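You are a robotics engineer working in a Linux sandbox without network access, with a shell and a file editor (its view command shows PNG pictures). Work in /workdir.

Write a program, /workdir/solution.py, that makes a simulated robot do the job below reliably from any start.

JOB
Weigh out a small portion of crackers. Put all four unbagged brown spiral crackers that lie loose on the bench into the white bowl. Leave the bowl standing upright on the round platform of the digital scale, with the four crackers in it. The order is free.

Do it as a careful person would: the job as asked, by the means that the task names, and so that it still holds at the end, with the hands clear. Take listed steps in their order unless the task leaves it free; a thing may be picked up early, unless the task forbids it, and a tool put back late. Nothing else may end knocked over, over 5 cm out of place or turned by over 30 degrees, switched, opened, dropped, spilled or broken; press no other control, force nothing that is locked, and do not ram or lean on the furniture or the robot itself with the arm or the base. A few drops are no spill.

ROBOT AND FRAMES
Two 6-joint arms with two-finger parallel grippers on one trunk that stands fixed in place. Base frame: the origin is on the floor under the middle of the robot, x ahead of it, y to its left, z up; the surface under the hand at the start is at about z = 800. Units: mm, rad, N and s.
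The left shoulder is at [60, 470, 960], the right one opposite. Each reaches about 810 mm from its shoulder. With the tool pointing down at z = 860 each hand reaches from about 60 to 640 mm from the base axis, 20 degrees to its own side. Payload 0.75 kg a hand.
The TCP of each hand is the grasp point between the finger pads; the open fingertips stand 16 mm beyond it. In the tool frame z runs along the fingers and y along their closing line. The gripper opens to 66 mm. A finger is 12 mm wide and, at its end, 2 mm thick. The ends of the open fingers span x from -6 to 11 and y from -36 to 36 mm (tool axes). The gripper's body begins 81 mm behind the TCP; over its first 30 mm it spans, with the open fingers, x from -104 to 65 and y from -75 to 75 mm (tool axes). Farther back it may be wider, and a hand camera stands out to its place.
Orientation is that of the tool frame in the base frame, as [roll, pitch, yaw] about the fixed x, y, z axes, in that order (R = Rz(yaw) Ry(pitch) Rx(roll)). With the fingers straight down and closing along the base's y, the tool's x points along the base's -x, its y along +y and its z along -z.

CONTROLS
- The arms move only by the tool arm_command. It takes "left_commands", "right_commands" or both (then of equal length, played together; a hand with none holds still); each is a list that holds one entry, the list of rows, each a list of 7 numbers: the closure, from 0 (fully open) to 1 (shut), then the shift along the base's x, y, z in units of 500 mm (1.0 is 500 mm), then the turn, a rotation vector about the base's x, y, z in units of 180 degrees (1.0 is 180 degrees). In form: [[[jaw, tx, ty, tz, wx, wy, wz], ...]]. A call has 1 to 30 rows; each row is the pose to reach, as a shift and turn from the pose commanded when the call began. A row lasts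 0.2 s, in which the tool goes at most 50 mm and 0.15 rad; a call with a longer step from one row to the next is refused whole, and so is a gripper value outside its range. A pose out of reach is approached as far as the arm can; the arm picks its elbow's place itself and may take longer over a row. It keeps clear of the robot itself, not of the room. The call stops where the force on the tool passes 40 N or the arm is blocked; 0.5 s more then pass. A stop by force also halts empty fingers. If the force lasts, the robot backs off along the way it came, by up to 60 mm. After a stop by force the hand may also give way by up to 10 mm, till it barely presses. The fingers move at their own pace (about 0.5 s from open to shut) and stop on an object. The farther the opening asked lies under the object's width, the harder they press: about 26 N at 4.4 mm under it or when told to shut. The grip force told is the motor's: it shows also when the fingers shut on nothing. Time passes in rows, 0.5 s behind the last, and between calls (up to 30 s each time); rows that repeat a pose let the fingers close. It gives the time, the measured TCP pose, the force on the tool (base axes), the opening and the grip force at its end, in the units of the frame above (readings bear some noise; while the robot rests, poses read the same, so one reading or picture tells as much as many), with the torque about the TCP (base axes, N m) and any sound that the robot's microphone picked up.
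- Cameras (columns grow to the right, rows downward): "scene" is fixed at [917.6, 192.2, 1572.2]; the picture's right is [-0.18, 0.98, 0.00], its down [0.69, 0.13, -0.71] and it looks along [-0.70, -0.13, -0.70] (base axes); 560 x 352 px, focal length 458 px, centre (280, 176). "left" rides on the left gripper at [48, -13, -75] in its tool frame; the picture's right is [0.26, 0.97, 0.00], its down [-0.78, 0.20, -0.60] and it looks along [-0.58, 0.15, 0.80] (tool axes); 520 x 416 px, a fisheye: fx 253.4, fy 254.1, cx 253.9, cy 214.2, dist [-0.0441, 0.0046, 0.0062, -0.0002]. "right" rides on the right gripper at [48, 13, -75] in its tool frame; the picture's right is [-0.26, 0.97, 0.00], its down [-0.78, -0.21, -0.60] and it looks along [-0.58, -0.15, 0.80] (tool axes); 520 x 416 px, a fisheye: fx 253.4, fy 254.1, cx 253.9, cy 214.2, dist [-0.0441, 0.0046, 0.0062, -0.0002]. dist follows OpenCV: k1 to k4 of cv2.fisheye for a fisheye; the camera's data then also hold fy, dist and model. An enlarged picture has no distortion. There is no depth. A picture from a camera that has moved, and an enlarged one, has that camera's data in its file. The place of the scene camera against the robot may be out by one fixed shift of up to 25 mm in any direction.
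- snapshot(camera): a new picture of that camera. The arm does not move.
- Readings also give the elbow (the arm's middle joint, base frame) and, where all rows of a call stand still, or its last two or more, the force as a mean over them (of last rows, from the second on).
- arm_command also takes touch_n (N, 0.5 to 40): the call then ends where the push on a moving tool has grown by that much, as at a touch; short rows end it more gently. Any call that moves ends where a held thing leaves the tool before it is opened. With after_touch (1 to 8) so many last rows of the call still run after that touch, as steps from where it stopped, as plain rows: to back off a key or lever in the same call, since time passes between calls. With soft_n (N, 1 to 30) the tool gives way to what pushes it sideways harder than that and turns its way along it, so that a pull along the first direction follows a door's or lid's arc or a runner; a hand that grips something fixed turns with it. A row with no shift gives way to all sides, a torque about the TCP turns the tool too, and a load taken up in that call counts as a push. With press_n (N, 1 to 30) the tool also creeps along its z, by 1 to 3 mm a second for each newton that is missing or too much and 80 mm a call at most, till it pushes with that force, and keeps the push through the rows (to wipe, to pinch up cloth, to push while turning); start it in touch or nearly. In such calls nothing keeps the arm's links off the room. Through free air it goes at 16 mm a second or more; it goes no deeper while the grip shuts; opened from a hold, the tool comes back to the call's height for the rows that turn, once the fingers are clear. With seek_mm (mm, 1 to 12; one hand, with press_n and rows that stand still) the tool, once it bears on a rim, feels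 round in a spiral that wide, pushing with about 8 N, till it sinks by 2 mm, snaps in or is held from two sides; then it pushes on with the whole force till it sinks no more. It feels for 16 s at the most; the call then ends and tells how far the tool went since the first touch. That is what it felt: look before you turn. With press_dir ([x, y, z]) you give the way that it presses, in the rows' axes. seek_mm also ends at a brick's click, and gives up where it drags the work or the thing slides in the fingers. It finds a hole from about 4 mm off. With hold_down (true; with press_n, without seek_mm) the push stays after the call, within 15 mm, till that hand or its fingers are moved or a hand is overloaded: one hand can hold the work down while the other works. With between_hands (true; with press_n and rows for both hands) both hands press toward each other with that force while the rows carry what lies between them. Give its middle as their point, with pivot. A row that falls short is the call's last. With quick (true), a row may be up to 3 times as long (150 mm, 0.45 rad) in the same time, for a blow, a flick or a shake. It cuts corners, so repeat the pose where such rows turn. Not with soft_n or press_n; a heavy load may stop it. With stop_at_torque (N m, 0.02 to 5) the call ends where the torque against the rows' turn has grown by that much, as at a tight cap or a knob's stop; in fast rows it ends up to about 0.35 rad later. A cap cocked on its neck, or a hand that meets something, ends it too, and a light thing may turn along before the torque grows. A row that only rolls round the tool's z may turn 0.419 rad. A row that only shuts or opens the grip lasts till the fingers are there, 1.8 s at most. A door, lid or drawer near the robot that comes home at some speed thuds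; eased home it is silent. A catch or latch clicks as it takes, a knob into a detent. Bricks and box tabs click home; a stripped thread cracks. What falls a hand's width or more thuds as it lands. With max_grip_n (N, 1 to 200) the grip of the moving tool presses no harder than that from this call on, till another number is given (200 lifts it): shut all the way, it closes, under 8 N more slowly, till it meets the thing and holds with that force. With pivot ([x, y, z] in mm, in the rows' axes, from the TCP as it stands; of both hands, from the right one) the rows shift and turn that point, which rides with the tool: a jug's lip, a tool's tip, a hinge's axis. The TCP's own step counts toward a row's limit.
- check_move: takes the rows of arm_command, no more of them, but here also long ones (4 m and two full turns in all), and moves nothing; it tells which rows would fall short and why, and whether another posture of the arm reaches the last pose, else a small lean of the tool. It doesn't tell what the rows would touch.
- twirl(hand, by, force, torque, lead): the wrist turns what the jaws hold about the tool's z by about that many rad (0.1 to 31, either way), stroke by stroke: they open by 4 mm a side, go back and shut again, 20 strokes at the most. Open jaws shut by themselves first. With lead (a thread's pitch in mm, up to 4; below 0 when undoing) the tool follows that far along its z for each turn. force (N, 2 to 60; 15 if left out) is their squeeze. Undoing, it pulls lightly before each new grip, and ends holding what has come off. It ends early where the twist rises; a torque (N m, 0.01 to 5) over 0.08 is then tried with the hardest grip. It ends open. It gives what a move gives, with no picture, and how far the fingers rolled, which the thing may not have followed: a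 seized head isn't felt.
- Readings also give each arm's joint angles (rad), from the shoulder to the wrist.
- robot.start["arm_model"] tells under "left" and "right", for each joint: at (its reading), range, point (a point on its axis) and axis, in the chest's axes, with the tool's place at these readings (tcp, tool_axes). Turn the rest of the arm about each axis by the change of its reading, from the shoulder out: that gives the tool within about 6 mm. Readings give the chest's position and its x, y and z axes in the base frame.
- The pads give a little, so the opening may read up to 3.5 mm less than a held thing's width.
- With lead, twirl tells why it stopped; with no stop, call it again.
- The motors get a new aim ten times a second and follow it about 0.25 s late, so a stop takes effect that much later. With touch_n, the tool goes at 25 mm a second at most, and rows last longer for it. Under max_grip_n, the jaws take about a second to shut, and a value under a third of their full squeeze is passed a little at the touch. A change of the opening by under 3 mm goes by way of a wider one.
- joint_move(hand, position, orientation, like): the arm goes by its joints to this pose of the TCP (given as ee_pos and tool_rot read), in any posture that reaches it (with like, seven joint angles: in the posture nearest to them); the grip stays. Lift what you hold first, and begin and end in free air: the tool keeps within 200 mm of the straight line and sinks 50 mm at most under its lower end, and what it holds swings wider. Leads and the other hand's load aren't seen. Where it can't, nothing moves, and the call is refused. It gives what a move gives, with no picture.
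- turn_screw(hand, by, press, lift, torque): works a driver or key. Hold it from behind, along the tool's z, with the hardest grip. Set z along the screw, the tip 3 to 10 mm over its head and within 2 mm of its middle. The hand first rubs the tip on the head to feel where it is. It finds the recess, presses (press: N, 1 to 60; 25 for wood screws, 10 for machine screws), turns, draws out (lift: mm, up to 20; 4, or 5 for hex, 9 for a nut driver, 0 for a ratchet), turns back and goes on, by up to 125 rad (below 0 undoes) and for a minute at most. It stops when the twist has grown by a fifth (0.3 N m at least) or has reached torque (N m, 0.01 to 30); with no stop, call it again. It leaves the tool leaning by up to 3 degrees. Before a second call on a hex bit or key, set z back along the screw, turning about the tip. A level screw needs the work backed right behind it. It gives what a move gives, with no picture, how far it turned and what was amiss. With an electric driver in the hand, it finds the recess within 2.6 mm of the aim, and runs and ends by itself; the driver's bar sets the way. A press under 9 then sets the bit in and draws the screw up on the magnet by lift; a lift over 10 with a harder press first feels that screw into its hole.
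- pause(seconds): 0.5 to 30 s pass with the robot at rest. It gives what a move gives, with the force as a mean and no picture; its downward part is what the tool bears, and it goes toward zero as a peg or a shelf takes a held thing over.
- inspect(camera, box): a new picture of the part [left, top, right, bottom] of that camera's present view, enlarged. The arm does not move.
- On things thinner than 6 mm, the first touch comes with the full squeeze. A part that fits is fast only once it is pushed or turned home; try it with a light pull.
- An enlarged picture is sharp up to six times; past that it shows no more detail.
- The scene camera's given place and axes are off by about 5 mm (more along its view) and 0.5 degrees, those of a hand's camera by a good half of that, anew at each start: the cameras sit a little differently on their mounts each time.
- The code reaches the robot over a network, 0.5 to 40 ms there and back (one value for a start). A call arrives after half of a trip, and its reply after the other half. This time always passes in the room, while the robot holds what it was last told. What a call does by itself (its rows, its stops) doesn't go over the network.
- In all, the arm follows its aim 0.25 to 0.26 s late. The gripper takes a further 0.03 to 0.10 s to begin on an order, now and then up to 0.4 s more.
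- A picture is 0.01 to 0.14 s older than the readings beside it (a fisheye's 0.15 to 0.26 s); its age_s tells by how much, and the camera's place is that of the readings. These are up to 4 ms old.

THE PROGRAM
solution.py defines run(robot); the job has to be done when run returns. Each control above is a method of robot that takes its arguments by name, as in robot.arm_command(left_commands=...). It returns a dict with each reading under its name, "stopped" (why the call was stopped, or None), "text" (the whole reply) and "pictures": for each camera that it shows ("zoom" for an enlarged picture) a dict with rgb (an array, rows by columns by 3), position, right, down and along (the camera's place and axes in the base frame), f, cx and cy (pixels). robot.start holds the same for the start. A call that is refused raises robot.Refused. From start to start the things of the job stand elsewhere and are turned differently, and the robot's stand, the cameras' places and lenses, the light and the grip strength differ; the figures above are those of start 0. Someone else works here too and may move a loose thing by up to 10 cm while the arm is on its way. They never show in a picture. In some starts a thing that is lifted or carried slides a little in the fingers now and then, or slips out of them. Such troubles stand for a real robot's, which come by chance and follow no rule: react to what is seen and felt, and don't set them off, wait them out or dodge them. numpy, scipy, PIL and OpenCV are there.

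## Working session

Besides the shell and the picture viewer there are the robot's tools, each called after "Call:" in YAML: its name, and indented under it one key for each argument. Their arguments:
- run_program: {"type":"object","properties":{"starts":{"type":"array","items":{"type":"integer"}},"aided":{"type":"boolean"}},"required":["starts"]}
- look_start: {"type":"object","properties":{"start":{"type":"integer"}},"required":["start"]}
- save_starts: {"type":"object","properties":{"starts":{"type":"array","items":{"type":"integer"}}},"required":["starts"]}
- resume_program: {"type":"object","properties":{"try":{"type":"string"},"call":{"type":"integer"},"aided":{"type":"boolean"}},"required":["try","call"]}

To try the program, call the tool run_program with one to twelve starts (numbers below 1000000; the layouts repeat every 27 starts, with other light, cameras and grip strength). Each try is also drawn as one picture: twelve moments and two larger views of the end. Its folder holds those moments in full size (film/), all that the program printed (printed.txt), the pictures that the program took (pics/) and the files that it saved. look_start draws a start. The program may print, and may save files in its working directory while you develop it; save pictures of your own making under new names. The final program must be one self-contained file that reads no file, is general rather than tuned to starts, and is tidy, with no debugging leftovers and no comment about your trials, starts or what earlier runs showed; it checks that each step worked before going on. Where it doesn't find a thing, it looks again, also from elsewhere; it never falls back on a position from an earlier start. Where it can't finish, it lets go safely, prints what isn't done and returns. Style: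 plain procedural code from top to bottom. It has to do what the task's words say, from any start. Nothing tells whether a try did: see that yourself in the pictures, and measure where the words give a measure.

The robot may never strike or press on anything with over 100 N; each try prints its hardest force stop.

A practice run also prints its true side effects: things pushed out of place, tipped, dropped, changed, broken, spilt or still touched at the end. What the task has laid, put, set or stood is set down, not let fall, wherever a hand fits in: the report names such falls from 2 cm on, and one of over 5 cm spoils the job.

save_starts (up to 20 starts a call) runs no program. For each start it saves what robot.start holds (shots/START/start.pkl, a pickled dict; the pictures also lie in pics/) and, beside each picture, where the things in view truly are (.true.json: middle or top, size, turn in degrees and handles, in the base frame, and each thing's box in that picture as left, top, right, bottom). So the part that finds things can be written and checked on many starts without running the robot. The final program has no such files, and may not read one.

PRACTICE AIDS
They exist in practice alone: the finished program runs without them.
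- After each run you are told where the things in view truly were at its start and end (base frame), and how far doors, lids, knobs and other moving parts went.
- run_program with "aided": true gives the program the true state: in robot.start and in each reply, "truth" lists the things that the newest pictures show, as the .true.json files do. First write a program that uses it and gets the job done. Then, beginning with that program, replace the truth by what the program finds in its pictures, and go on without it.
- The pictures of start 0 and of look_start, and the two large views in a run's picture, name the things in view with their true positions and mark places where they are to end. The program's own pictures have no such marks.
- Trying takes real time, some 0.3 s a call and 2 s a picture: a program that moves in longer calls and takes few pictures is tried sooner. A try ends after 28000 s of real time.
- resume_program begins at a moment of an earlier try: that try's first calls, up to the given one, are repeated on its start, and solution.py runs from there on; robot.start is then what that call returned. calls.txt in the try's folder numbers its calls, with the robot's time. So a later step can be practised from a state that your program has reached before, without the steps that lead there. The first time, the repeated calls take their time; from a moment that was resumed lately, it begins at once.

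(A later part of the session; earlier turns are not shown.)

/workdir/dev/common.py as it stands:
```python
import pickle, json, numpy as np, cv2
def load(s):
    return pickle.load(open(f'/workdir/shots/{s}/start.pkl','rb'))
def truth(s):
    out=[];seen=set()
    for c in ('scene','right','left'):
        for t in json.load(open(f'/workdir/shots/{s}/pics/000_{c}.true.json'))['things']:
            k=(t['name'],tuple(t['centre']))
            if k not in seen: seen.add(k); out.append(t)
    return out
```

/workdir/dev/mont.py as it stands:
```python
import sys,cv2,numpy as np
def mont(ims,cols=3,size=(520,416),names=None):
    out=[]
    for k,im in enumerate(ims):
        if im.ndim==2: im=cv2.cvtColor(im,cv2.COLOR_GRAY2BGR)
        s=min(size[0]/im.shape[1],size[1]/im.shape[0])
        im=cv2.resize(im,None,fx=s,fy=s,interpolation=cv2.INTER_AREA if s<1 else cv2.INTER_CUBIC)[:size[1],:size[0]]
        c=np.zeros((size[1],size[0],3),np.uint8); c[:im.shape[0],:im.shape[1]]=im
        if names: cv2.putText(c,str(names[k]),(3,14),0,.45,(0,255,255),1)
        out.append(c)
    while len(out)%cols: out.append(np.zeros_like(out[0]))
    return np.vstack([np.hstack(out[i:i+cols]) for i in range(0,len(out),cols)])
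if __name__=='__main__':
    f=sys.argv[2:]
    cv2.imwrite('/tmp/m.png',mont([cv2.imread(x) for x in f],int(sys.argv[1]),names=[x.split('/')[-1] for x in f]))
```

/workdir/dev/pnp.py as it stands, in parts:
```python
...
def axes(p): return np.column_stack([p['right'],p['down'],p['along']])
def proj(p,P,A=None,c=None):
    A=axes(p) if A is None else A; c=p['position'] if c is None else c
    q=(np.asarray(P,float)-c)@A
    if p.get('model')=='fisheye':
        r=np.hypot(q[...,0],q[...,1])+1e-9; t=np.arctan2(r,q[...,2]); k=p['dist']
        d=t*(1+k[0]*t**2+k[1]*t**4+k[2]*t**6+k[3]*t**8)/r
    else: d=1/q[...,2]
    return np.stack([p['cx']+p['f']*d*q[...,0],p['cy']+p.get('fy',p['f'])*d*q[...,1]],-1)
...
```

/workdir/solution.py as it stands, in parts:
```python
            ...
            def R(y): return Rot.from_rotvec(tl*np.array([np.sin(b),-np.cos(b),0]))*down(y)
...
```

View /tmp/m.png

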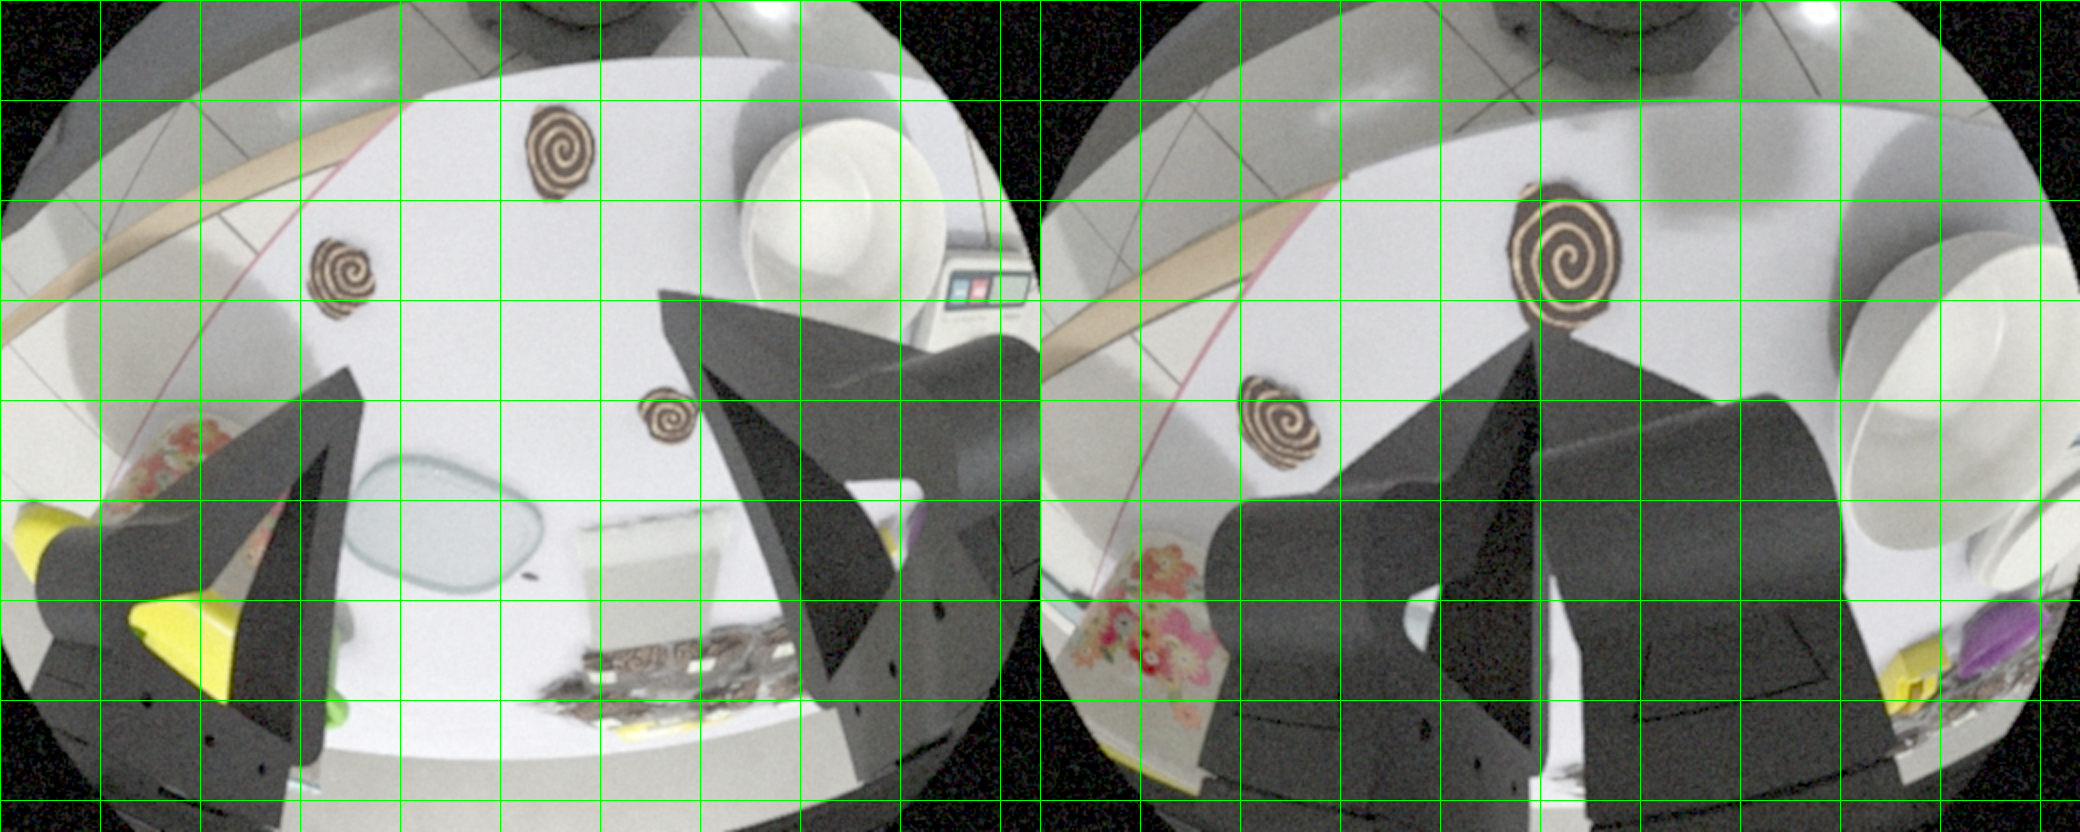

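View /tmp/b.png

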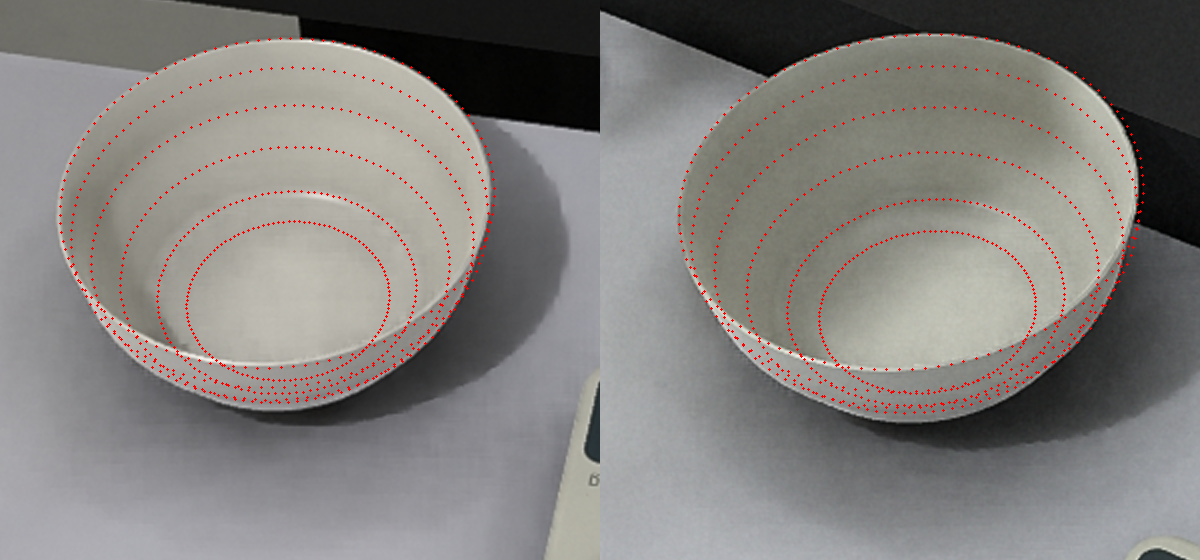

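```bash
cd /workdir/dev; cat >> pnp.py <<'E'
def rays(p,uv):
    uv=np.asarray(uv,float)
    x=(uv[...,0]-p['cx'])/p['f']; y=(uv[...,1]-p['cy'])/p.get('fy',p['f'])
    if p.get('model')=='fisheye':
        d=np.hypot(x,y)+1e-9; t=d.copy(); k=p['dist']
        for _ in range(8): t=d/(1+k[0]*t**2+k[1]*t**4+k[2]*t**6+k[3]*t**8)
        v=np.stack([x/d*np.sin(t),y/d*np.sin(t),np.cos(t)],-1)
    else:
        v=np.stack([x,y,np.ones_like(x)],-1); v/=np.linalg.norm(v,axis=-1,keepdims=True)
    return v@axes(p).T
E
cat > fing.py <<'E'
from tex import *
p=dict(load(0)['pictures']['right']); p.update(position=np.array([48,13,-75.]),right=np.array([-.256,.967,0]),down=np.array([-.776,-.205,-.597]),along=np.array([-.577,-.153,.802]))
def tri(a,b,side):
    ra=rays(p,np.array(a)/2); rb=rays(p,np.array(b)/2)
    t=np.linalg.lstsq(np.c_[ra,-rb],np.array([0,33*side,0]),rcond=None)
    return p['position']+ra*t[0][0],t[1]
print(tri((347,367),(495,325),-1),tri((660,290),(495,325),1))
print(tri((65,528),(205,502),-1),tri((1000,335),(730,395),1))
print(tri((55,638),(215,655),-1),tri((147,700),(385,728),-1),tri((210,741),(437,765),-1))
for P in ([6,33,16],[-6,33,16],[6,-33,16],[-6,-33,16],[11,-33,16]): print(P,proj(p,P)*2)
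ims=[]
for s,h in ((4,'left'),(9,'right'),(16,'left'),(7,'right'),(23,'right'),(18,'left')):
    st=load(s); q=st['pictures']['scene']; R=Rot.from_euler('xyz',st[h+'_tool_rot']); t=np.array(st[h+'_ee_pos'])
    c=proj(q,t+[0,0,80]); K=4
    im=cv2.warpAffine((255*(q['rgb'][...,::-1]/255.)**.5).astype(np.uint8),np.array([[K,0,320-K*c[0]],[0,K,320-K*c[1]]]),(640,640),flags=cv2.INTER_CUBIC)
    def box(x,y,z,col):
        C=np.array([[a,b,d] for a in x for b in y for d in z]); U=((proj(q,R.apply(C)+t)-c)*K+320).astype(int)
        for i in range(8):
            for j in (1,2,4):
                if not i&j: cv2.line(im,tuple(U[i]),tuple(U[i|j]),col,1)
    box((-30,30),(-75,75),(-81,-105),(0,0,255)); box((-104,-45),(-24,24),(-81,-140),(0,255,0)); box((-6,6),(-36,36),(16,15),(255,0,0))
    ims.append(im)
cv2.imwrite('/tmp/m.png',mont(ims,3,(560,560)))
E
python3 fing.py
```

```text
(array([  7.3, -33.3,  15.7]), array([0.2])) (array([ 8.2, 32.9, 14.6]), array([0.]))
(array([ 25.3, -57.3, -44.7]), array([0.])) (array([ 25.3,  57.3, -45.3]), array([0.]))
(array([ 20.3, -52.4, -59.9]), array([0.2])) (array([ 11.1, -40.3, -61.6]), array([0.])) (array([ -1. , -40.4, -61.6]), array([0.]))
[6, 33, 16] [660.  297.3]
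[-6, 33, 16] [666.3 349.2]
[6, -33, 16] [350.6 370.9]
[-6, -33, 16] [371.9 415.1]
[11, -33, 16] [341.5 351.3]
```

View /tmp/m.png

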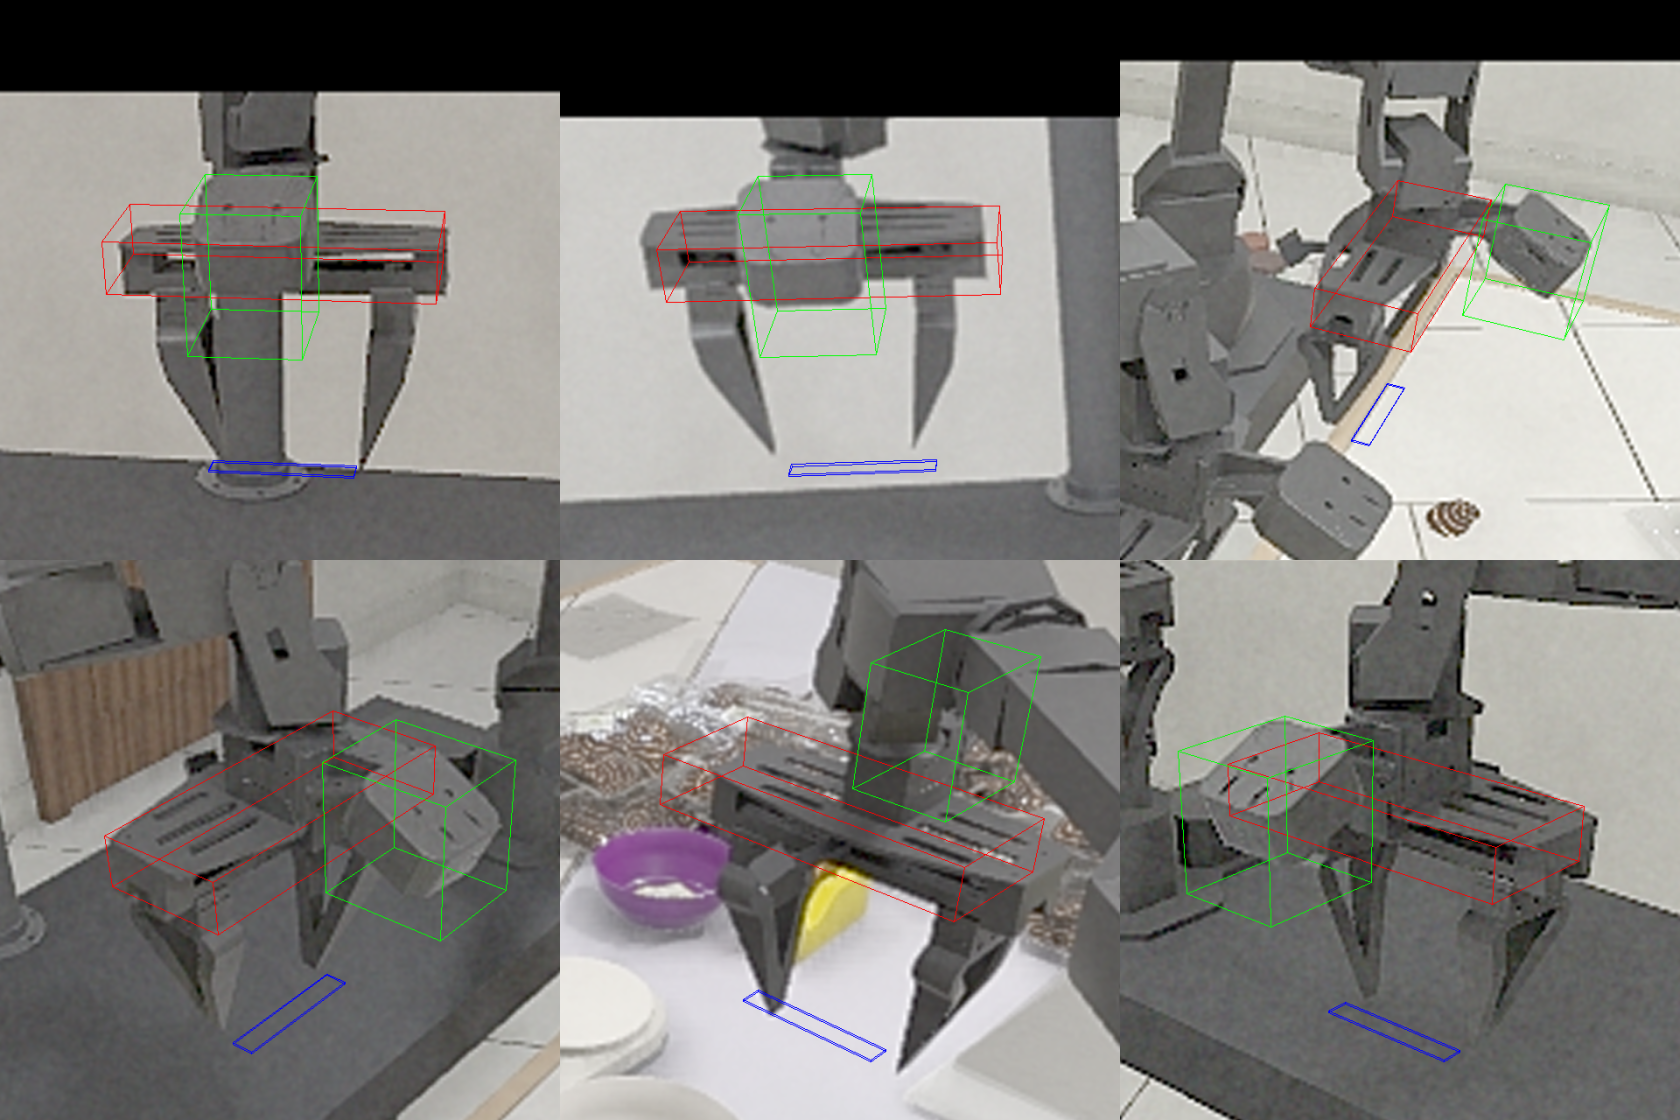

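```bash
cd /workdir/dev; cat > p1_head.py <<'E'
"""Puts the four loose spiral crackers into the white bowl and stands the bowl on the scale.

Lengths are in mm and angles in rad, in the base frame. A pose is [x, y, z, lean_x, lean_y, yaw]:
the tool points down, is turned by yaw about the vertical and is then leant by that rotation vector.
The dict w holds the robot, its latest readings and all that has been seen.
"""
import cv2
import numpy as np
from scipy import ndimage, signal, sparse
from scipy.spatial.transform import Rotation

# The things.
BENCH = 800.0
CRACKERS = 4
CRACKER_HEIGHT = 5.0
BOWL_RADIUS, BOWL_HEIGHT, BOWL_FLOOR = 67.5, 57.0, 6.0
BOWL_WALL = ([3, 12, 25, 40, 57], [42, 52, 60, 65, 68])  # heights, outer radii
PLATFORM_RADIUS, PLATFORM_TOP, SCALE_TOP = 58.5, BENCH + 36, BENCH + 29
SCALE_KEYS = np.array([[100.0, 19.0], [100.0, 42.0]])  # red, blue; from the platform's middle
JAR_RADIUS, LID_RADIUS, LID_LEVEL = 88.0, 130.0, BENCH + 172

# The robot.
SIDE = {"left": 1, "right": -1}
OTHER = {"left": "right", "right": "left"}
SHOULDER = {hand: np.array([60.0, 470.0 * side, 960.0]) for hand, side in SIDE.items()}
LINK, WRIST, REACH = 303.0, 200.0, 588.0
TIP, OPEN = 16.0, 66.0
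DOWN = Rotation.from_euler("xyz", [np.pi, 0, np.pi])
HIGH = BENCH + 265


E
cat > p2_vision.py <<'E'
# ---------------------------------------------------------------- pictures

def camera_axes(pic):
    return np.column_stack([pic["right"], pic["down"], pic["along"]])


def fisheye_gain(pic, angle):
    return 1 + sum(k * angle ** (2 * i + 2) for i, k in enumerate(pic["dist"]))


def project(pic, points):
    """Pixel indices (column, row) of points."""
    q = (np.asarray(points, float) - pic["position"]) @ camera_axes(pic)
    if pic.get("model") == "fisheye":
        off = np.hypot(q[..., 0], q[..., 1]) + 1e-9
        angle = np.minimum(np.arctan2(off, q[..., 2]), 2.0)
        gain = angle * fisheye_gain(pic, angle) / off
    else:
        gain = 1 / np.maximum(q[..., 2], 1.0)
    focal = np.array([pic["f"], pic.get("fy", pic["f"])])
    return q[..., :2] * gain[..., None] * focal + [pic["cx"] - 0.5, pic["cy"] - 0.5]


def fisheye_rays(pic, pixels):
    xy = (pixels - [pic["cx"] - 0.5, pic["cy"] - 0.5]) / [pic["f"], pic["fy"]]
    off = np.linalg.norm(xy, axis=1) + 1e-9
    angle = off
    for _ in range(6):
        angle = off / fisheye_gain(pic, angle)
    return np.column_stack([xy * (np.sin(angle) / off)[:, None], np.cos(angle)]) @ camera_axes(pic).T


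def at_level(eye, points, z):
    """Where the lines of sight from eye through points meet the level z."""
    ray = points - eye
    return eye + ray * ((z - eye[..., 2:]) / ray[..., 2:])


def disc(radius):
    return cv2.getStructuringElement(cv2.MORPH_ELLIPSE, (2 * int(radius) + 1,) * 2)


def top_view(pic, z, step):
    """The picture laid on the level z: its colours, where it shows anything, and each cell's place."""
    x, y = np.arange(120, 780, step), np.arange(-780, 700, step)
    places = np.stack(np.broadcast_arrays(x[:, None], y[None, :], float(z)), -1)
    pixels = project(pic, places).astype(np.float32)
    clear = pic.get("clear", np.ones(pic["rgb"].shape[:2], np.uint8))
    seen = cv2.remap(clear, pixels, None, cv2.INTER_NEAREST) > 0
    eye = pic["position"]
    seen &= np.hypot(x[:, None] - eye[0], y[None, :] - eye[1]) < 3 * (eye[2] - z)
    colours = cv2.remap(pic["rgb"].astype(np.float32), pixels, None, cv2.INTER_LINEAR,
                        borderMode=cv2.BORDER_REPLICATE)
    return colours / bench_white(pic), seen, places


def bench_white(pic):
    """The colour of the pale surfaces that fill the brighter part of a picture."""
    colours = pic["rgb"][::4, ::4].reshape(-1, 3).astype(np.float32)
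    light = colours.min(1)
    return np.maximum(np.median(colours[light >= np.percentile(light, 75)], axis=0), 1)


def find_crackers(pic):
    """Dark, cracker-sized patches with tan stripes on a pale ground, as if they lay on the bench."""
    colours, seen, places = top_view(pic, BENCH + CRACKER_HEIGHT / 2, 1.0)
    colours = cv2.GaussianBlur(colours, (0, 0), 0.6)
    plain = cv2.morphologyEx(colours, cv2.MORPH_OPEN, disc(3))
    stripes = colours - plain
    shade = cv2.morphologyEx(plain[..., 2], cv2.MORPH_CLOSE, disc(4))
    found = []
    for level in (0.42, 0.32, 0.52, 0.24):
        dark = ndimage.binary_fill_holes((shade < level) & seen)
        count, labels, stats, _ = cv2.connectedComponentsWithStats(dark.astype(np.uint8))
        for label in range(1, count):
            left, top, width, height, area = stats[label]
            if not 700 < area < 4800 or min(left, top) < 8:
                continue
            box = np.s_[top - 8:top + height + 8, left - 8:left + width + 8]
            patch = labels[box] == label
            core = ndimage.distance_transform_edt(patch) > 4
            beyond = ndimage.distance_transform_edt(~patch)
            if core.sum() < 0.45 * area or not seen[box][beyond < 2].all():
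                continue
            red, green, blue = stripes[box][core].mean(0)
            ground = np.median(colours[box][(beyond > 4) & (beyond < 8)], axis=0)
            striped = red > 0.03 and red > 1.2 * blue and 0.6 * red < green < 1.02 * red
            if not striped or np.median(plain[box][core], axis=0).max() > 0.7 * ground.min():
                continue
            for points in split_patch(places[box][patch]):
                middle = points.mean(0)
                if all(np.linalg.norm(middle - other["middle"]) > 22 for other in found):
                    found.append({"middle": middle, "points": points, "whole": 1300 < area < 2350})
    return found


def split_patch(points):
    """One cracker's points, or those of two that touch; none if the shape fits neither."""
    offsets = points[:, :2] - points[:, :2].mean(0)
    spread, axes = np.linalg.eigh(np.cov(offsets.T))
    width, length = 4 * np.sqrt(spread)
    if not 22 < width < 66 or length > 135:
        return []
    if length < 74 and len(points) < 2800:
        return [points]
    side = offsets @ axes[:, 1] > 0
    return [points[side], points[~side]]


def find_ring(pic, radius, z, near=None, within=0.0, avoid=None):
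    """The best level circle with a white inside: the share of it that shows as an edge, and its middle."""
    step = 2.0
    colours, seen, places = top_view(pic, z, step)
    smooth = np.log(cv2.GaussianBlur(colours, (0, 0), 0.6) + 0.05)
    light = smooth.mean(2)
    tint = 3 * cv2.GaussianBlur(smooth[..., 1] - smooth[..., 2], (0, 0), 0.8)
    slopes = [gx + 1j * gy for gx, gy in (np.gradient(light), np.gradient(tint))]
    edges = seen * sum(g * g for g in slopes) / (sum(abs(g) ** 2 for g in slopes) + 0.012 ** 2)
    white = seen & (colours.min(2) > 0.45) & (colours.min(2) > 0.72 * colours.max(2))
    span = np.arange(-int(radius / step) - 3, int(radius / step) + 4) * step
    offset = span[:, None] + 1j * span[None, :]
    ring = np.exp(-0.5 * ((abs(offset) - radius) / 1.3) ** 2)
    band = (abs(offset) < radius - 3) & (abs(offset) > radius - 14)
    score = signal.fftconvolve(edges, ring * np.exp(-2j * np.angle(offset)) / ring.sum(), "same").real
    score /= np.maximum(signal.fftconvolve(seen, ring / ring.sum(), "same"), 0.7)
    score[signal.fftconvolve(white - 0.7 * seen, band, "same") <= 0] = 0
    if near is not None:
        score[np.linalg.norm(places[..., :2] - near[:2], axis=2) > within] = 0
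    if avoid is not None:
        score[np.linalg.norm(places[..., :2] - avoid[:2], axis=2) < 90] = 0
    row, column = np.unravel_index(score.argmax(), score.shape)
    peak = np.s_[max(row - 1, 0):row + 2, max(column - 1, 0):column + 2]
    weights = np.maximum(score[peak] - 0.7 * score.max(), 1e-9)
    return score.max(), np.average(places[peak].reshape(-1, 3), axis=0, weights=weights.ravel())


def find_red_key(pic, platform):
    """How red the reddest key-sized spot round the platform is, and the way to the scale's panel."""
    colours, seen, places = top_view(pic, SCALE_TOP, 2.0)
    offset = places[..., :2] - platform[:2]
    around = abs(np.linalg.norm(offset, axis=2) - np.linalg.norm(SCALE_KEYS[0])) < 9
    red = cv2.blur((colours[..., 0] - colours[..., 1]) * seen, (7, 7)) * around
    x, y = offset[np.unravel_index(red.argmax(), red.shape)]
    return red.max(), np.arctan2(y, x) - np.arctan2(SCALE_KEYS[0, 1], SCALE_KEYS[0, 0])


def find_jar(pics):
    """The middle of the wide yellow lid on the tall jar, by the votes of all pictures, or None."""
    step, votes = 5.0, 0
    for pic in pics:
        colours, seen, places = top_view(pic, LID_LEVEL, step)
        red, green, blue = np.moveaxis(colours, 2, 0)
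        yellow = (blue < 0.6 * green) & (red > 0.8 * green) & (green > 0.75 * red)
        votes = votes + (seen & (colours.max(2) > 0.35)) * np.where(yellow, 1.0, -1.0)
    lid = disc(LID_RADIUS / step)
    score = signal.fftconvolve(votes, lid / lid.sum(), "same")
    return places[score > 0.97 * score.max()].mean(0) if score.max() > 0.15 else None


E
cat > t_vis.py <<'E'
from common import *
import time
np.set_printoptions(suppress=True,linewidth=200,precision=1)
exec(open('p1_head.py').read()+open('p2_vision.py').read())
for s in range(40):
    st=load(s); T=truth(s); g=lambda n:np.array([t['centre'] for t in T if t['name']==n])
    cs=g('spiral cracker'); B=g('weighing bowl')[0]; P=g('round scale platform')[0]
    line=f'{s:2d}'
    for c in ('scene','right','left'):
        p=dict(st['pictures'][c]); t=time.time()
        f=find_crackers(p)
        d=[np.linalg.norm(cs-k['middle'],axis=1).min() for k in f]
        bad=[(k['middle'][:2].round(),len(k['points'])) for k,e in zip(f,d) if e>(45 if c=='scene' else 80)]
        sb,b=find_ring(p,BOWL_RADIUS,857); sp,q=find_ring(p,PLATFORM_RADIUS,836,avoid=b if sb>.35 else None); r,h=find_red_key(p,q)
        line+=f" | {c[0]} n{len(f)-len(bad)}/{sum(k['whole'] for k in f)} {bad or ''} B {sb:.2f} {np.hypot(*(b-B)[:2]):3.0f} P {sp:.2f} {np.hypot(*(q-P)[:2]):3.0f} key {r:.2f} {np.degrees(h)%360:3.0f}"
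    j=find_jar([st['pictures']['scene']])
    print(line, None if j is None else (j-P-[-8,-642,0])[:2], round(time.time()-t,1))
E
python3 t_vis.py
```

```text
 0 | s n0/0  B 0.91  12 P 0.84  14 key 0.27 180 | r n2/2  B 0.77  12 P 0.55 429 key 0.01  12 | l n0/0  B 0.94  14 P 0.90  20 key 0.26 179 [-4.5 -3. ] 0.3
 1 | s n0/0  B 0.89  23 P 0.89  23 key 0.27 179 | r n3/3  B 0.78 282 P 0.48 207 key 0.02 253 | l n0/0  B 0.52 149 P 0.47 318 key 0.10  34 [ 2. 30.] 0.3
 2 | s n0/0  B 0.86  15 P 0.87  14 key 0.26 179 | r n0/0  B 0.76  38 P 0.56 444 key 0.01 182 | l n0/0  B 0.76   7 P 0.77  24 key 0.27 178 [ -5.2 -12.5] 0.3
 3 | s n0/0  B 0.83  27 P 0.88  27 key 0.22 181 | r n0/0  B 0.90  24 P 0.49  63 key 0.03 100 | l n0/0  B 0.77  16 P 0.74  15 key 0.23 180 [-22.7   8.4] 0.3
 4 | s n0/0  B 0.85  13 P 0.86  11 key 0.26 179 | r n2/2  B 0.89  18 P 0.56  46 key 0.19 174 | l n0/0  B 0.84  20 P 0.82  43 key 0.18 177 None 0.3
 5 | s n0/0  B 0.85  17 P 0.87  14 key 0.25 179 | r n2/2  B 0.68  13 P 0.49 254 key 0.06 325 | l n0/0  B 0.57  16 P 0.88  36 key 0.24 182 [  6.3 -21.3] 0.3
 6 | s n0/0  B 0.83  14 P 0.88  12 key 0.26 180 | r n1/1  B 0.87   3 P 0.50 108 key 0.01 184 | l n0/0  B 0.50  12 P 0.79  28 key 0.23 180 None 0.3
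 7 | s n0/0  B 0.86  11 P 0.81  10 key 0.21 181 | r n1/1  B 0.84   7 P 0.46 458 key 0.01  44 | l n1/1  B 0.94   9 P 0.94  10 key 0.28 179 None 0.3
 8 | s n0/0  B 0.89  13 P 0.88  14 key 0.29 180 | r n2/2  B 0.85   7 P 0.65  13 key 0.26 184 | l n0/0  B 0.77  10 P 0.89  17 key 0.30 176 [-11.4   2.6] 0.3
 9 | s n1/0  B 0.75   7 P 0.79   6 key 0.25 181 | r n1/1  B 0.65   3 P 0.44 471 key 0.01  34 | l n0/0  B 0.76  21 P 0.84  21 key 0.24 182 None 0.3
10 | s n0/0  B 0.83  12 P 0.87  11 key 0.29 179 | r n0/0  B 0.76  14 P 0.41  69 key 0.02 105 | l n0/0  B 0.92   6 P 0.92  12 key 0.28 179 [-4.  21.5] 0.3
11 | s n0/0  B 0.80  16 P 0.83  18 key 0.23 181 | r n2/2  B 0.95   7 P 0.83  22 key 0.24 183 | l n0/0  B 0.76   9 P 0.86  18 key 0.26 176 [-8.2  0.8] 0.3
12 | s n0/0  B 0.84   8 P 0.89   5 key 0.25 180 | r n2/2  B 0.68 231 P 0.53 224 key 0.01 313 | l n0/0  B 0.83   7 P 0.83  13 key 0.27 178 None 0.3
13 | s n0/0  B 0.85   9 P 0.83  12 key 0.30 179 | r n3/3  B 0.76  19 P 0.52 437 key 0.01 270 | l n0/0  B 0.89  22 P 0.92  20 key 0.30 181 None 0.3
14 | s n0/0  B 0.84  27 P 0.88  22 key 0.27 180 | r n2/2  B 0.66  10 P 0.51 773 key 0.12 298 | l n1/0  B 0.54 225 P 0.73 224 key 0.02 310 None 0.3
15 | s n0/0  B 0.86  12 P 0.79  12 key 0.27 182 | r n0/0  B 0.66   3 P 0.41 273 key 0.08  75 | l n0/0  B 0.83   6 P 0.93   9 key 0.29 179 [-4.5 -5.5] 0.3
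16 | s n0/0  B 0.86  16 P 0.84  14 key 0.20 182 | r n3/3  B 0.78   1 P 0.50 124 key 0.02 179 | l n0/0  B 0.86   7 P 0.87  14 key 0.27 179 None 0.3
17 | s n0/0  B 0.94  12 P 0.91   7 key 0.21 181 | r n2/2  B 0.84   8 P 0.48 449 key 0.01 258 | l n0/0  B 0.95  14 P 0.87  11 key 0.26 178 None 0.3
18 | s n0/0  B 0.84  13 P 0.89  14 key 0.28 179 | r n1/1  B 0.70 310 P 0.48 231 key 0.01 195 | l n0/0  B 0.55 181 P 0.74 196 key 0.01 159 [-1.6 15. ] 0.3
19 | s n0/0  B 0.87  20 P 0.81  18 key 0.23 181 | r n0/0  B 0.37 756 P 0.44 739 key 0.11 217 | l n0/0  B 0.57 177 P 0.64 221 key 0.02 198 [18.8 -2.2] 0.3
20 | s n0/0  B 0.87  16 P 0.82  16 key 0.28 179 | r n2/2  B 0.75  38 P 0.55  61 key 0.09 248 | l n0/0  B 0.93   7 P 0.90   3 key 0.31 178 None 0.3
21 | s n0/0  B 0.87  12 P 0.82  11 key 0.26 179 | r n3/3  B 0.95   8 P 0.55  18 key 0.27 178 | l n1/0  B 0.59 201 P 0.61 185 key 0.04 266 [-7.6 -2.4] 0.3
22 | s n0/0  B 0.84   9 P 0.76   8 key 0.27 181 | r n1/1  B 0.54 348 P 0.48 806 key 0.11 306 | l n1/0  B 0.59 173 P 0.65 198 key 0.25  44 None 0.3
23 | s n0/0  B 0.83  24 P 0.85  24 key 0.24 180 | r n3/2  B 0.61 324 P 0.58 217 key 0.01  31 | l n0/0  B 0.69   7 P 0.89  10 key 0.27 183 None 0.3
24 | s n0/0  B 0.88  13 P 0.79  12 key 0.29 181 | r n2/2  B 0.88  16 P 0.72  31 key 0.30 177 | l n4/3  B 0.63  15 P 0.91   6 key 0.29 177 None 0.3
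25 | s n0/0  B 0.87  22 P 0.86  22 key 0.25 180 | r n1/1  B 0.71 347 P 0.41 258 key 0.08 269 | l n0/0  B 0.78  19 P 0.89   6 key 0.28 175 [  5.1 -28.3] 0.3
26 | s n0/0  B 0.87   8 P 0.88   6 key 0.23 178 | r n2/2  B 0.80  13 P 0.66  26 key 0.24 184 | l n0/0  B 0.78  22 P 0.69  37 key 0.27 173 [-7.7 -1.6] 0.3
27 | s n0/0  B 0.86  14 P 0.88  12 key 0.27 180 | r n2/2  B 0.94   9 P 0.44 438 key 0.01 191 | l n0/0  B 0.92  15 P 0.86  18 key 0.26 179 None 0.3
28 | s n0/0  B 0.90  12 P 0.84  12 key 0.26 182 | r n3/3  B 0.64 275 P 0.49 203 key 0.01 253 | l n2/2  B 0.50 150 P 0.46 449 key 0.10 291 None 0.3
29 | s n0/0  B 0.76  17 P 0.86  18 key 0.25 179 | r n0/0  B 0.77  40 P 0.43 446 key 0.04  45 | l n0/0  B 0.92   5 P 0.83  16 key 0.27 178 [ -7.2 -14.3] 0.3
30 | s n0/0  B 0.80  29 P 0.87  26 key 0.21 179 | r n0/0  B 0.81  39 P 0.79  56 key 0.22 174 | l n0/0  B 0.71  14 P 0.88  13 key 0.28 181 [-17.7 -10.1] 0.3
31 | s n2/2  B 0.85  21 P 0.88  18 key 0.28 180 | r n3/3  B 0.88  19 P 0.45 879 key 0.16  46 | l n3/3  B 0.84  12 P 0.88  30 key 0.23 179 [ -3.7 -21.3] 0.3
32 | s n0/0  B 0.83  12 P 0.90  13 key 0.25 179 | r n1/1  B 0.51 265 P 0.49 247 key 0.06 327 | l n0/0  B 0.47 182 P 0.45 567 key 0.12 233 [10.5 22. ] 0.3
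33 | s n0/0  B 0.88  12 P 0.79  13 key 0.29 180 | r n2/2  B 0.76   4 P 0.49 434 key 0.01 206 | l n0/0  B 0.77   8 P 0.89  24 key 0.27 181 None 0.3
34 | s n0/0  B 0.89  21 P 0.91  21 key 0.28 179 | r n0/0  B 0.86   6 P 0.44 796 key 0.12  43 | l n0/0  B 0.89  11 P 0.93  12 key 0.25 179 [18.8 -7.2] 0.3
35 | s n0/0  B 0.89  16 P 0.87  17 key 0.28 180 | r n3/3  B 0.63 289 P 0.51 191 key 0.01  79 | l n0/0  B 0.58 163 P 0.50 226 key 0.01 176 [ 6.3 13.7] 0.3
36 | s n0/0  B 0.86  15 P 0.88  15 key 0.27 179 | r n0/0  B 0.77  10 P 0.46 432 key 0.01 194 | l n0/0  B 0.72  25 P 0.87  34 key 0.26 181 None 0.3
37 | s n0/0  B 0.87   8 P 0.83   9 key 0.26 180 | r n0/0  B 0.77  12 P 0.47  82 key 0.02 102 | l n0/0  B 0.88   2 P 0.88  12 key 0.27 179 [ -0.3 -14.7] 0.3
38 | s n0/0  B 0.88  10 P 0.83   7 key 0.29 180 | r n2/2  B 0.94   4 P 0.87  16 key 0.26 184 | l n0/0  B 0.91  10 P 0.90  16 key 0.30 176 None 0.3
39 | s n1/1  B 0.85  19 P 0.89  12 key 0.30 179 | r n2/2  B 0.69 341 P 0.65  21 key 0.28 174 | l n1/1  B 0.71  14 P 0.94  12 key 0.29 177 [-18.2  -6.1] 0.3
```

```bash
cd /workdir/dev; cat > t2.py <<'E'
from common import *
from mont import mont
np.set_printoptions(suppress=True,linewidth=200,precision=2)
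exec(open('p1_head.py').read()+open('p2_vision.py').read())
ims=[];names=[]
for s in (0,2,3,7,10,15,17,23,26):
    st=load(s); T=truth(s); cs=[t['centre'] for t in T if t['name']=='spiral cracker']
    for c,idx in (('scene',(0,1,3)),('right',(0,1,2)),('left',(3,))):
        p=st['pictures'][c]; col,seen,pl=top_view(p,802.5,1.)
        for i in idx:
            r,k=int(cs[i][0]-120),int(cs[i][1]+780); w=col[r-60:r+60,k-60:k+60]
            plain=cv2.morphologyEx(cv2.GaussianBlur(w,(0,0),.6),cv2.MORPH_OPEN,disc(3)); sh=cv2.morphologyEx(plain[...,2],cv2.MORPH_CLOSE,disc(4))
            ims.append(np.hstack([(w[...,::-1]*200).clip(0,255),np.dstack([sh*200]*3).clip(0,255)]).astype(np.uint8)); names.append(f'{s}{c[0]}')
cv2.imwrite('/tmp/m.png',mont(ims,7,(280,140),names))
E
python3 t2.py
```

```text
(no output)
```

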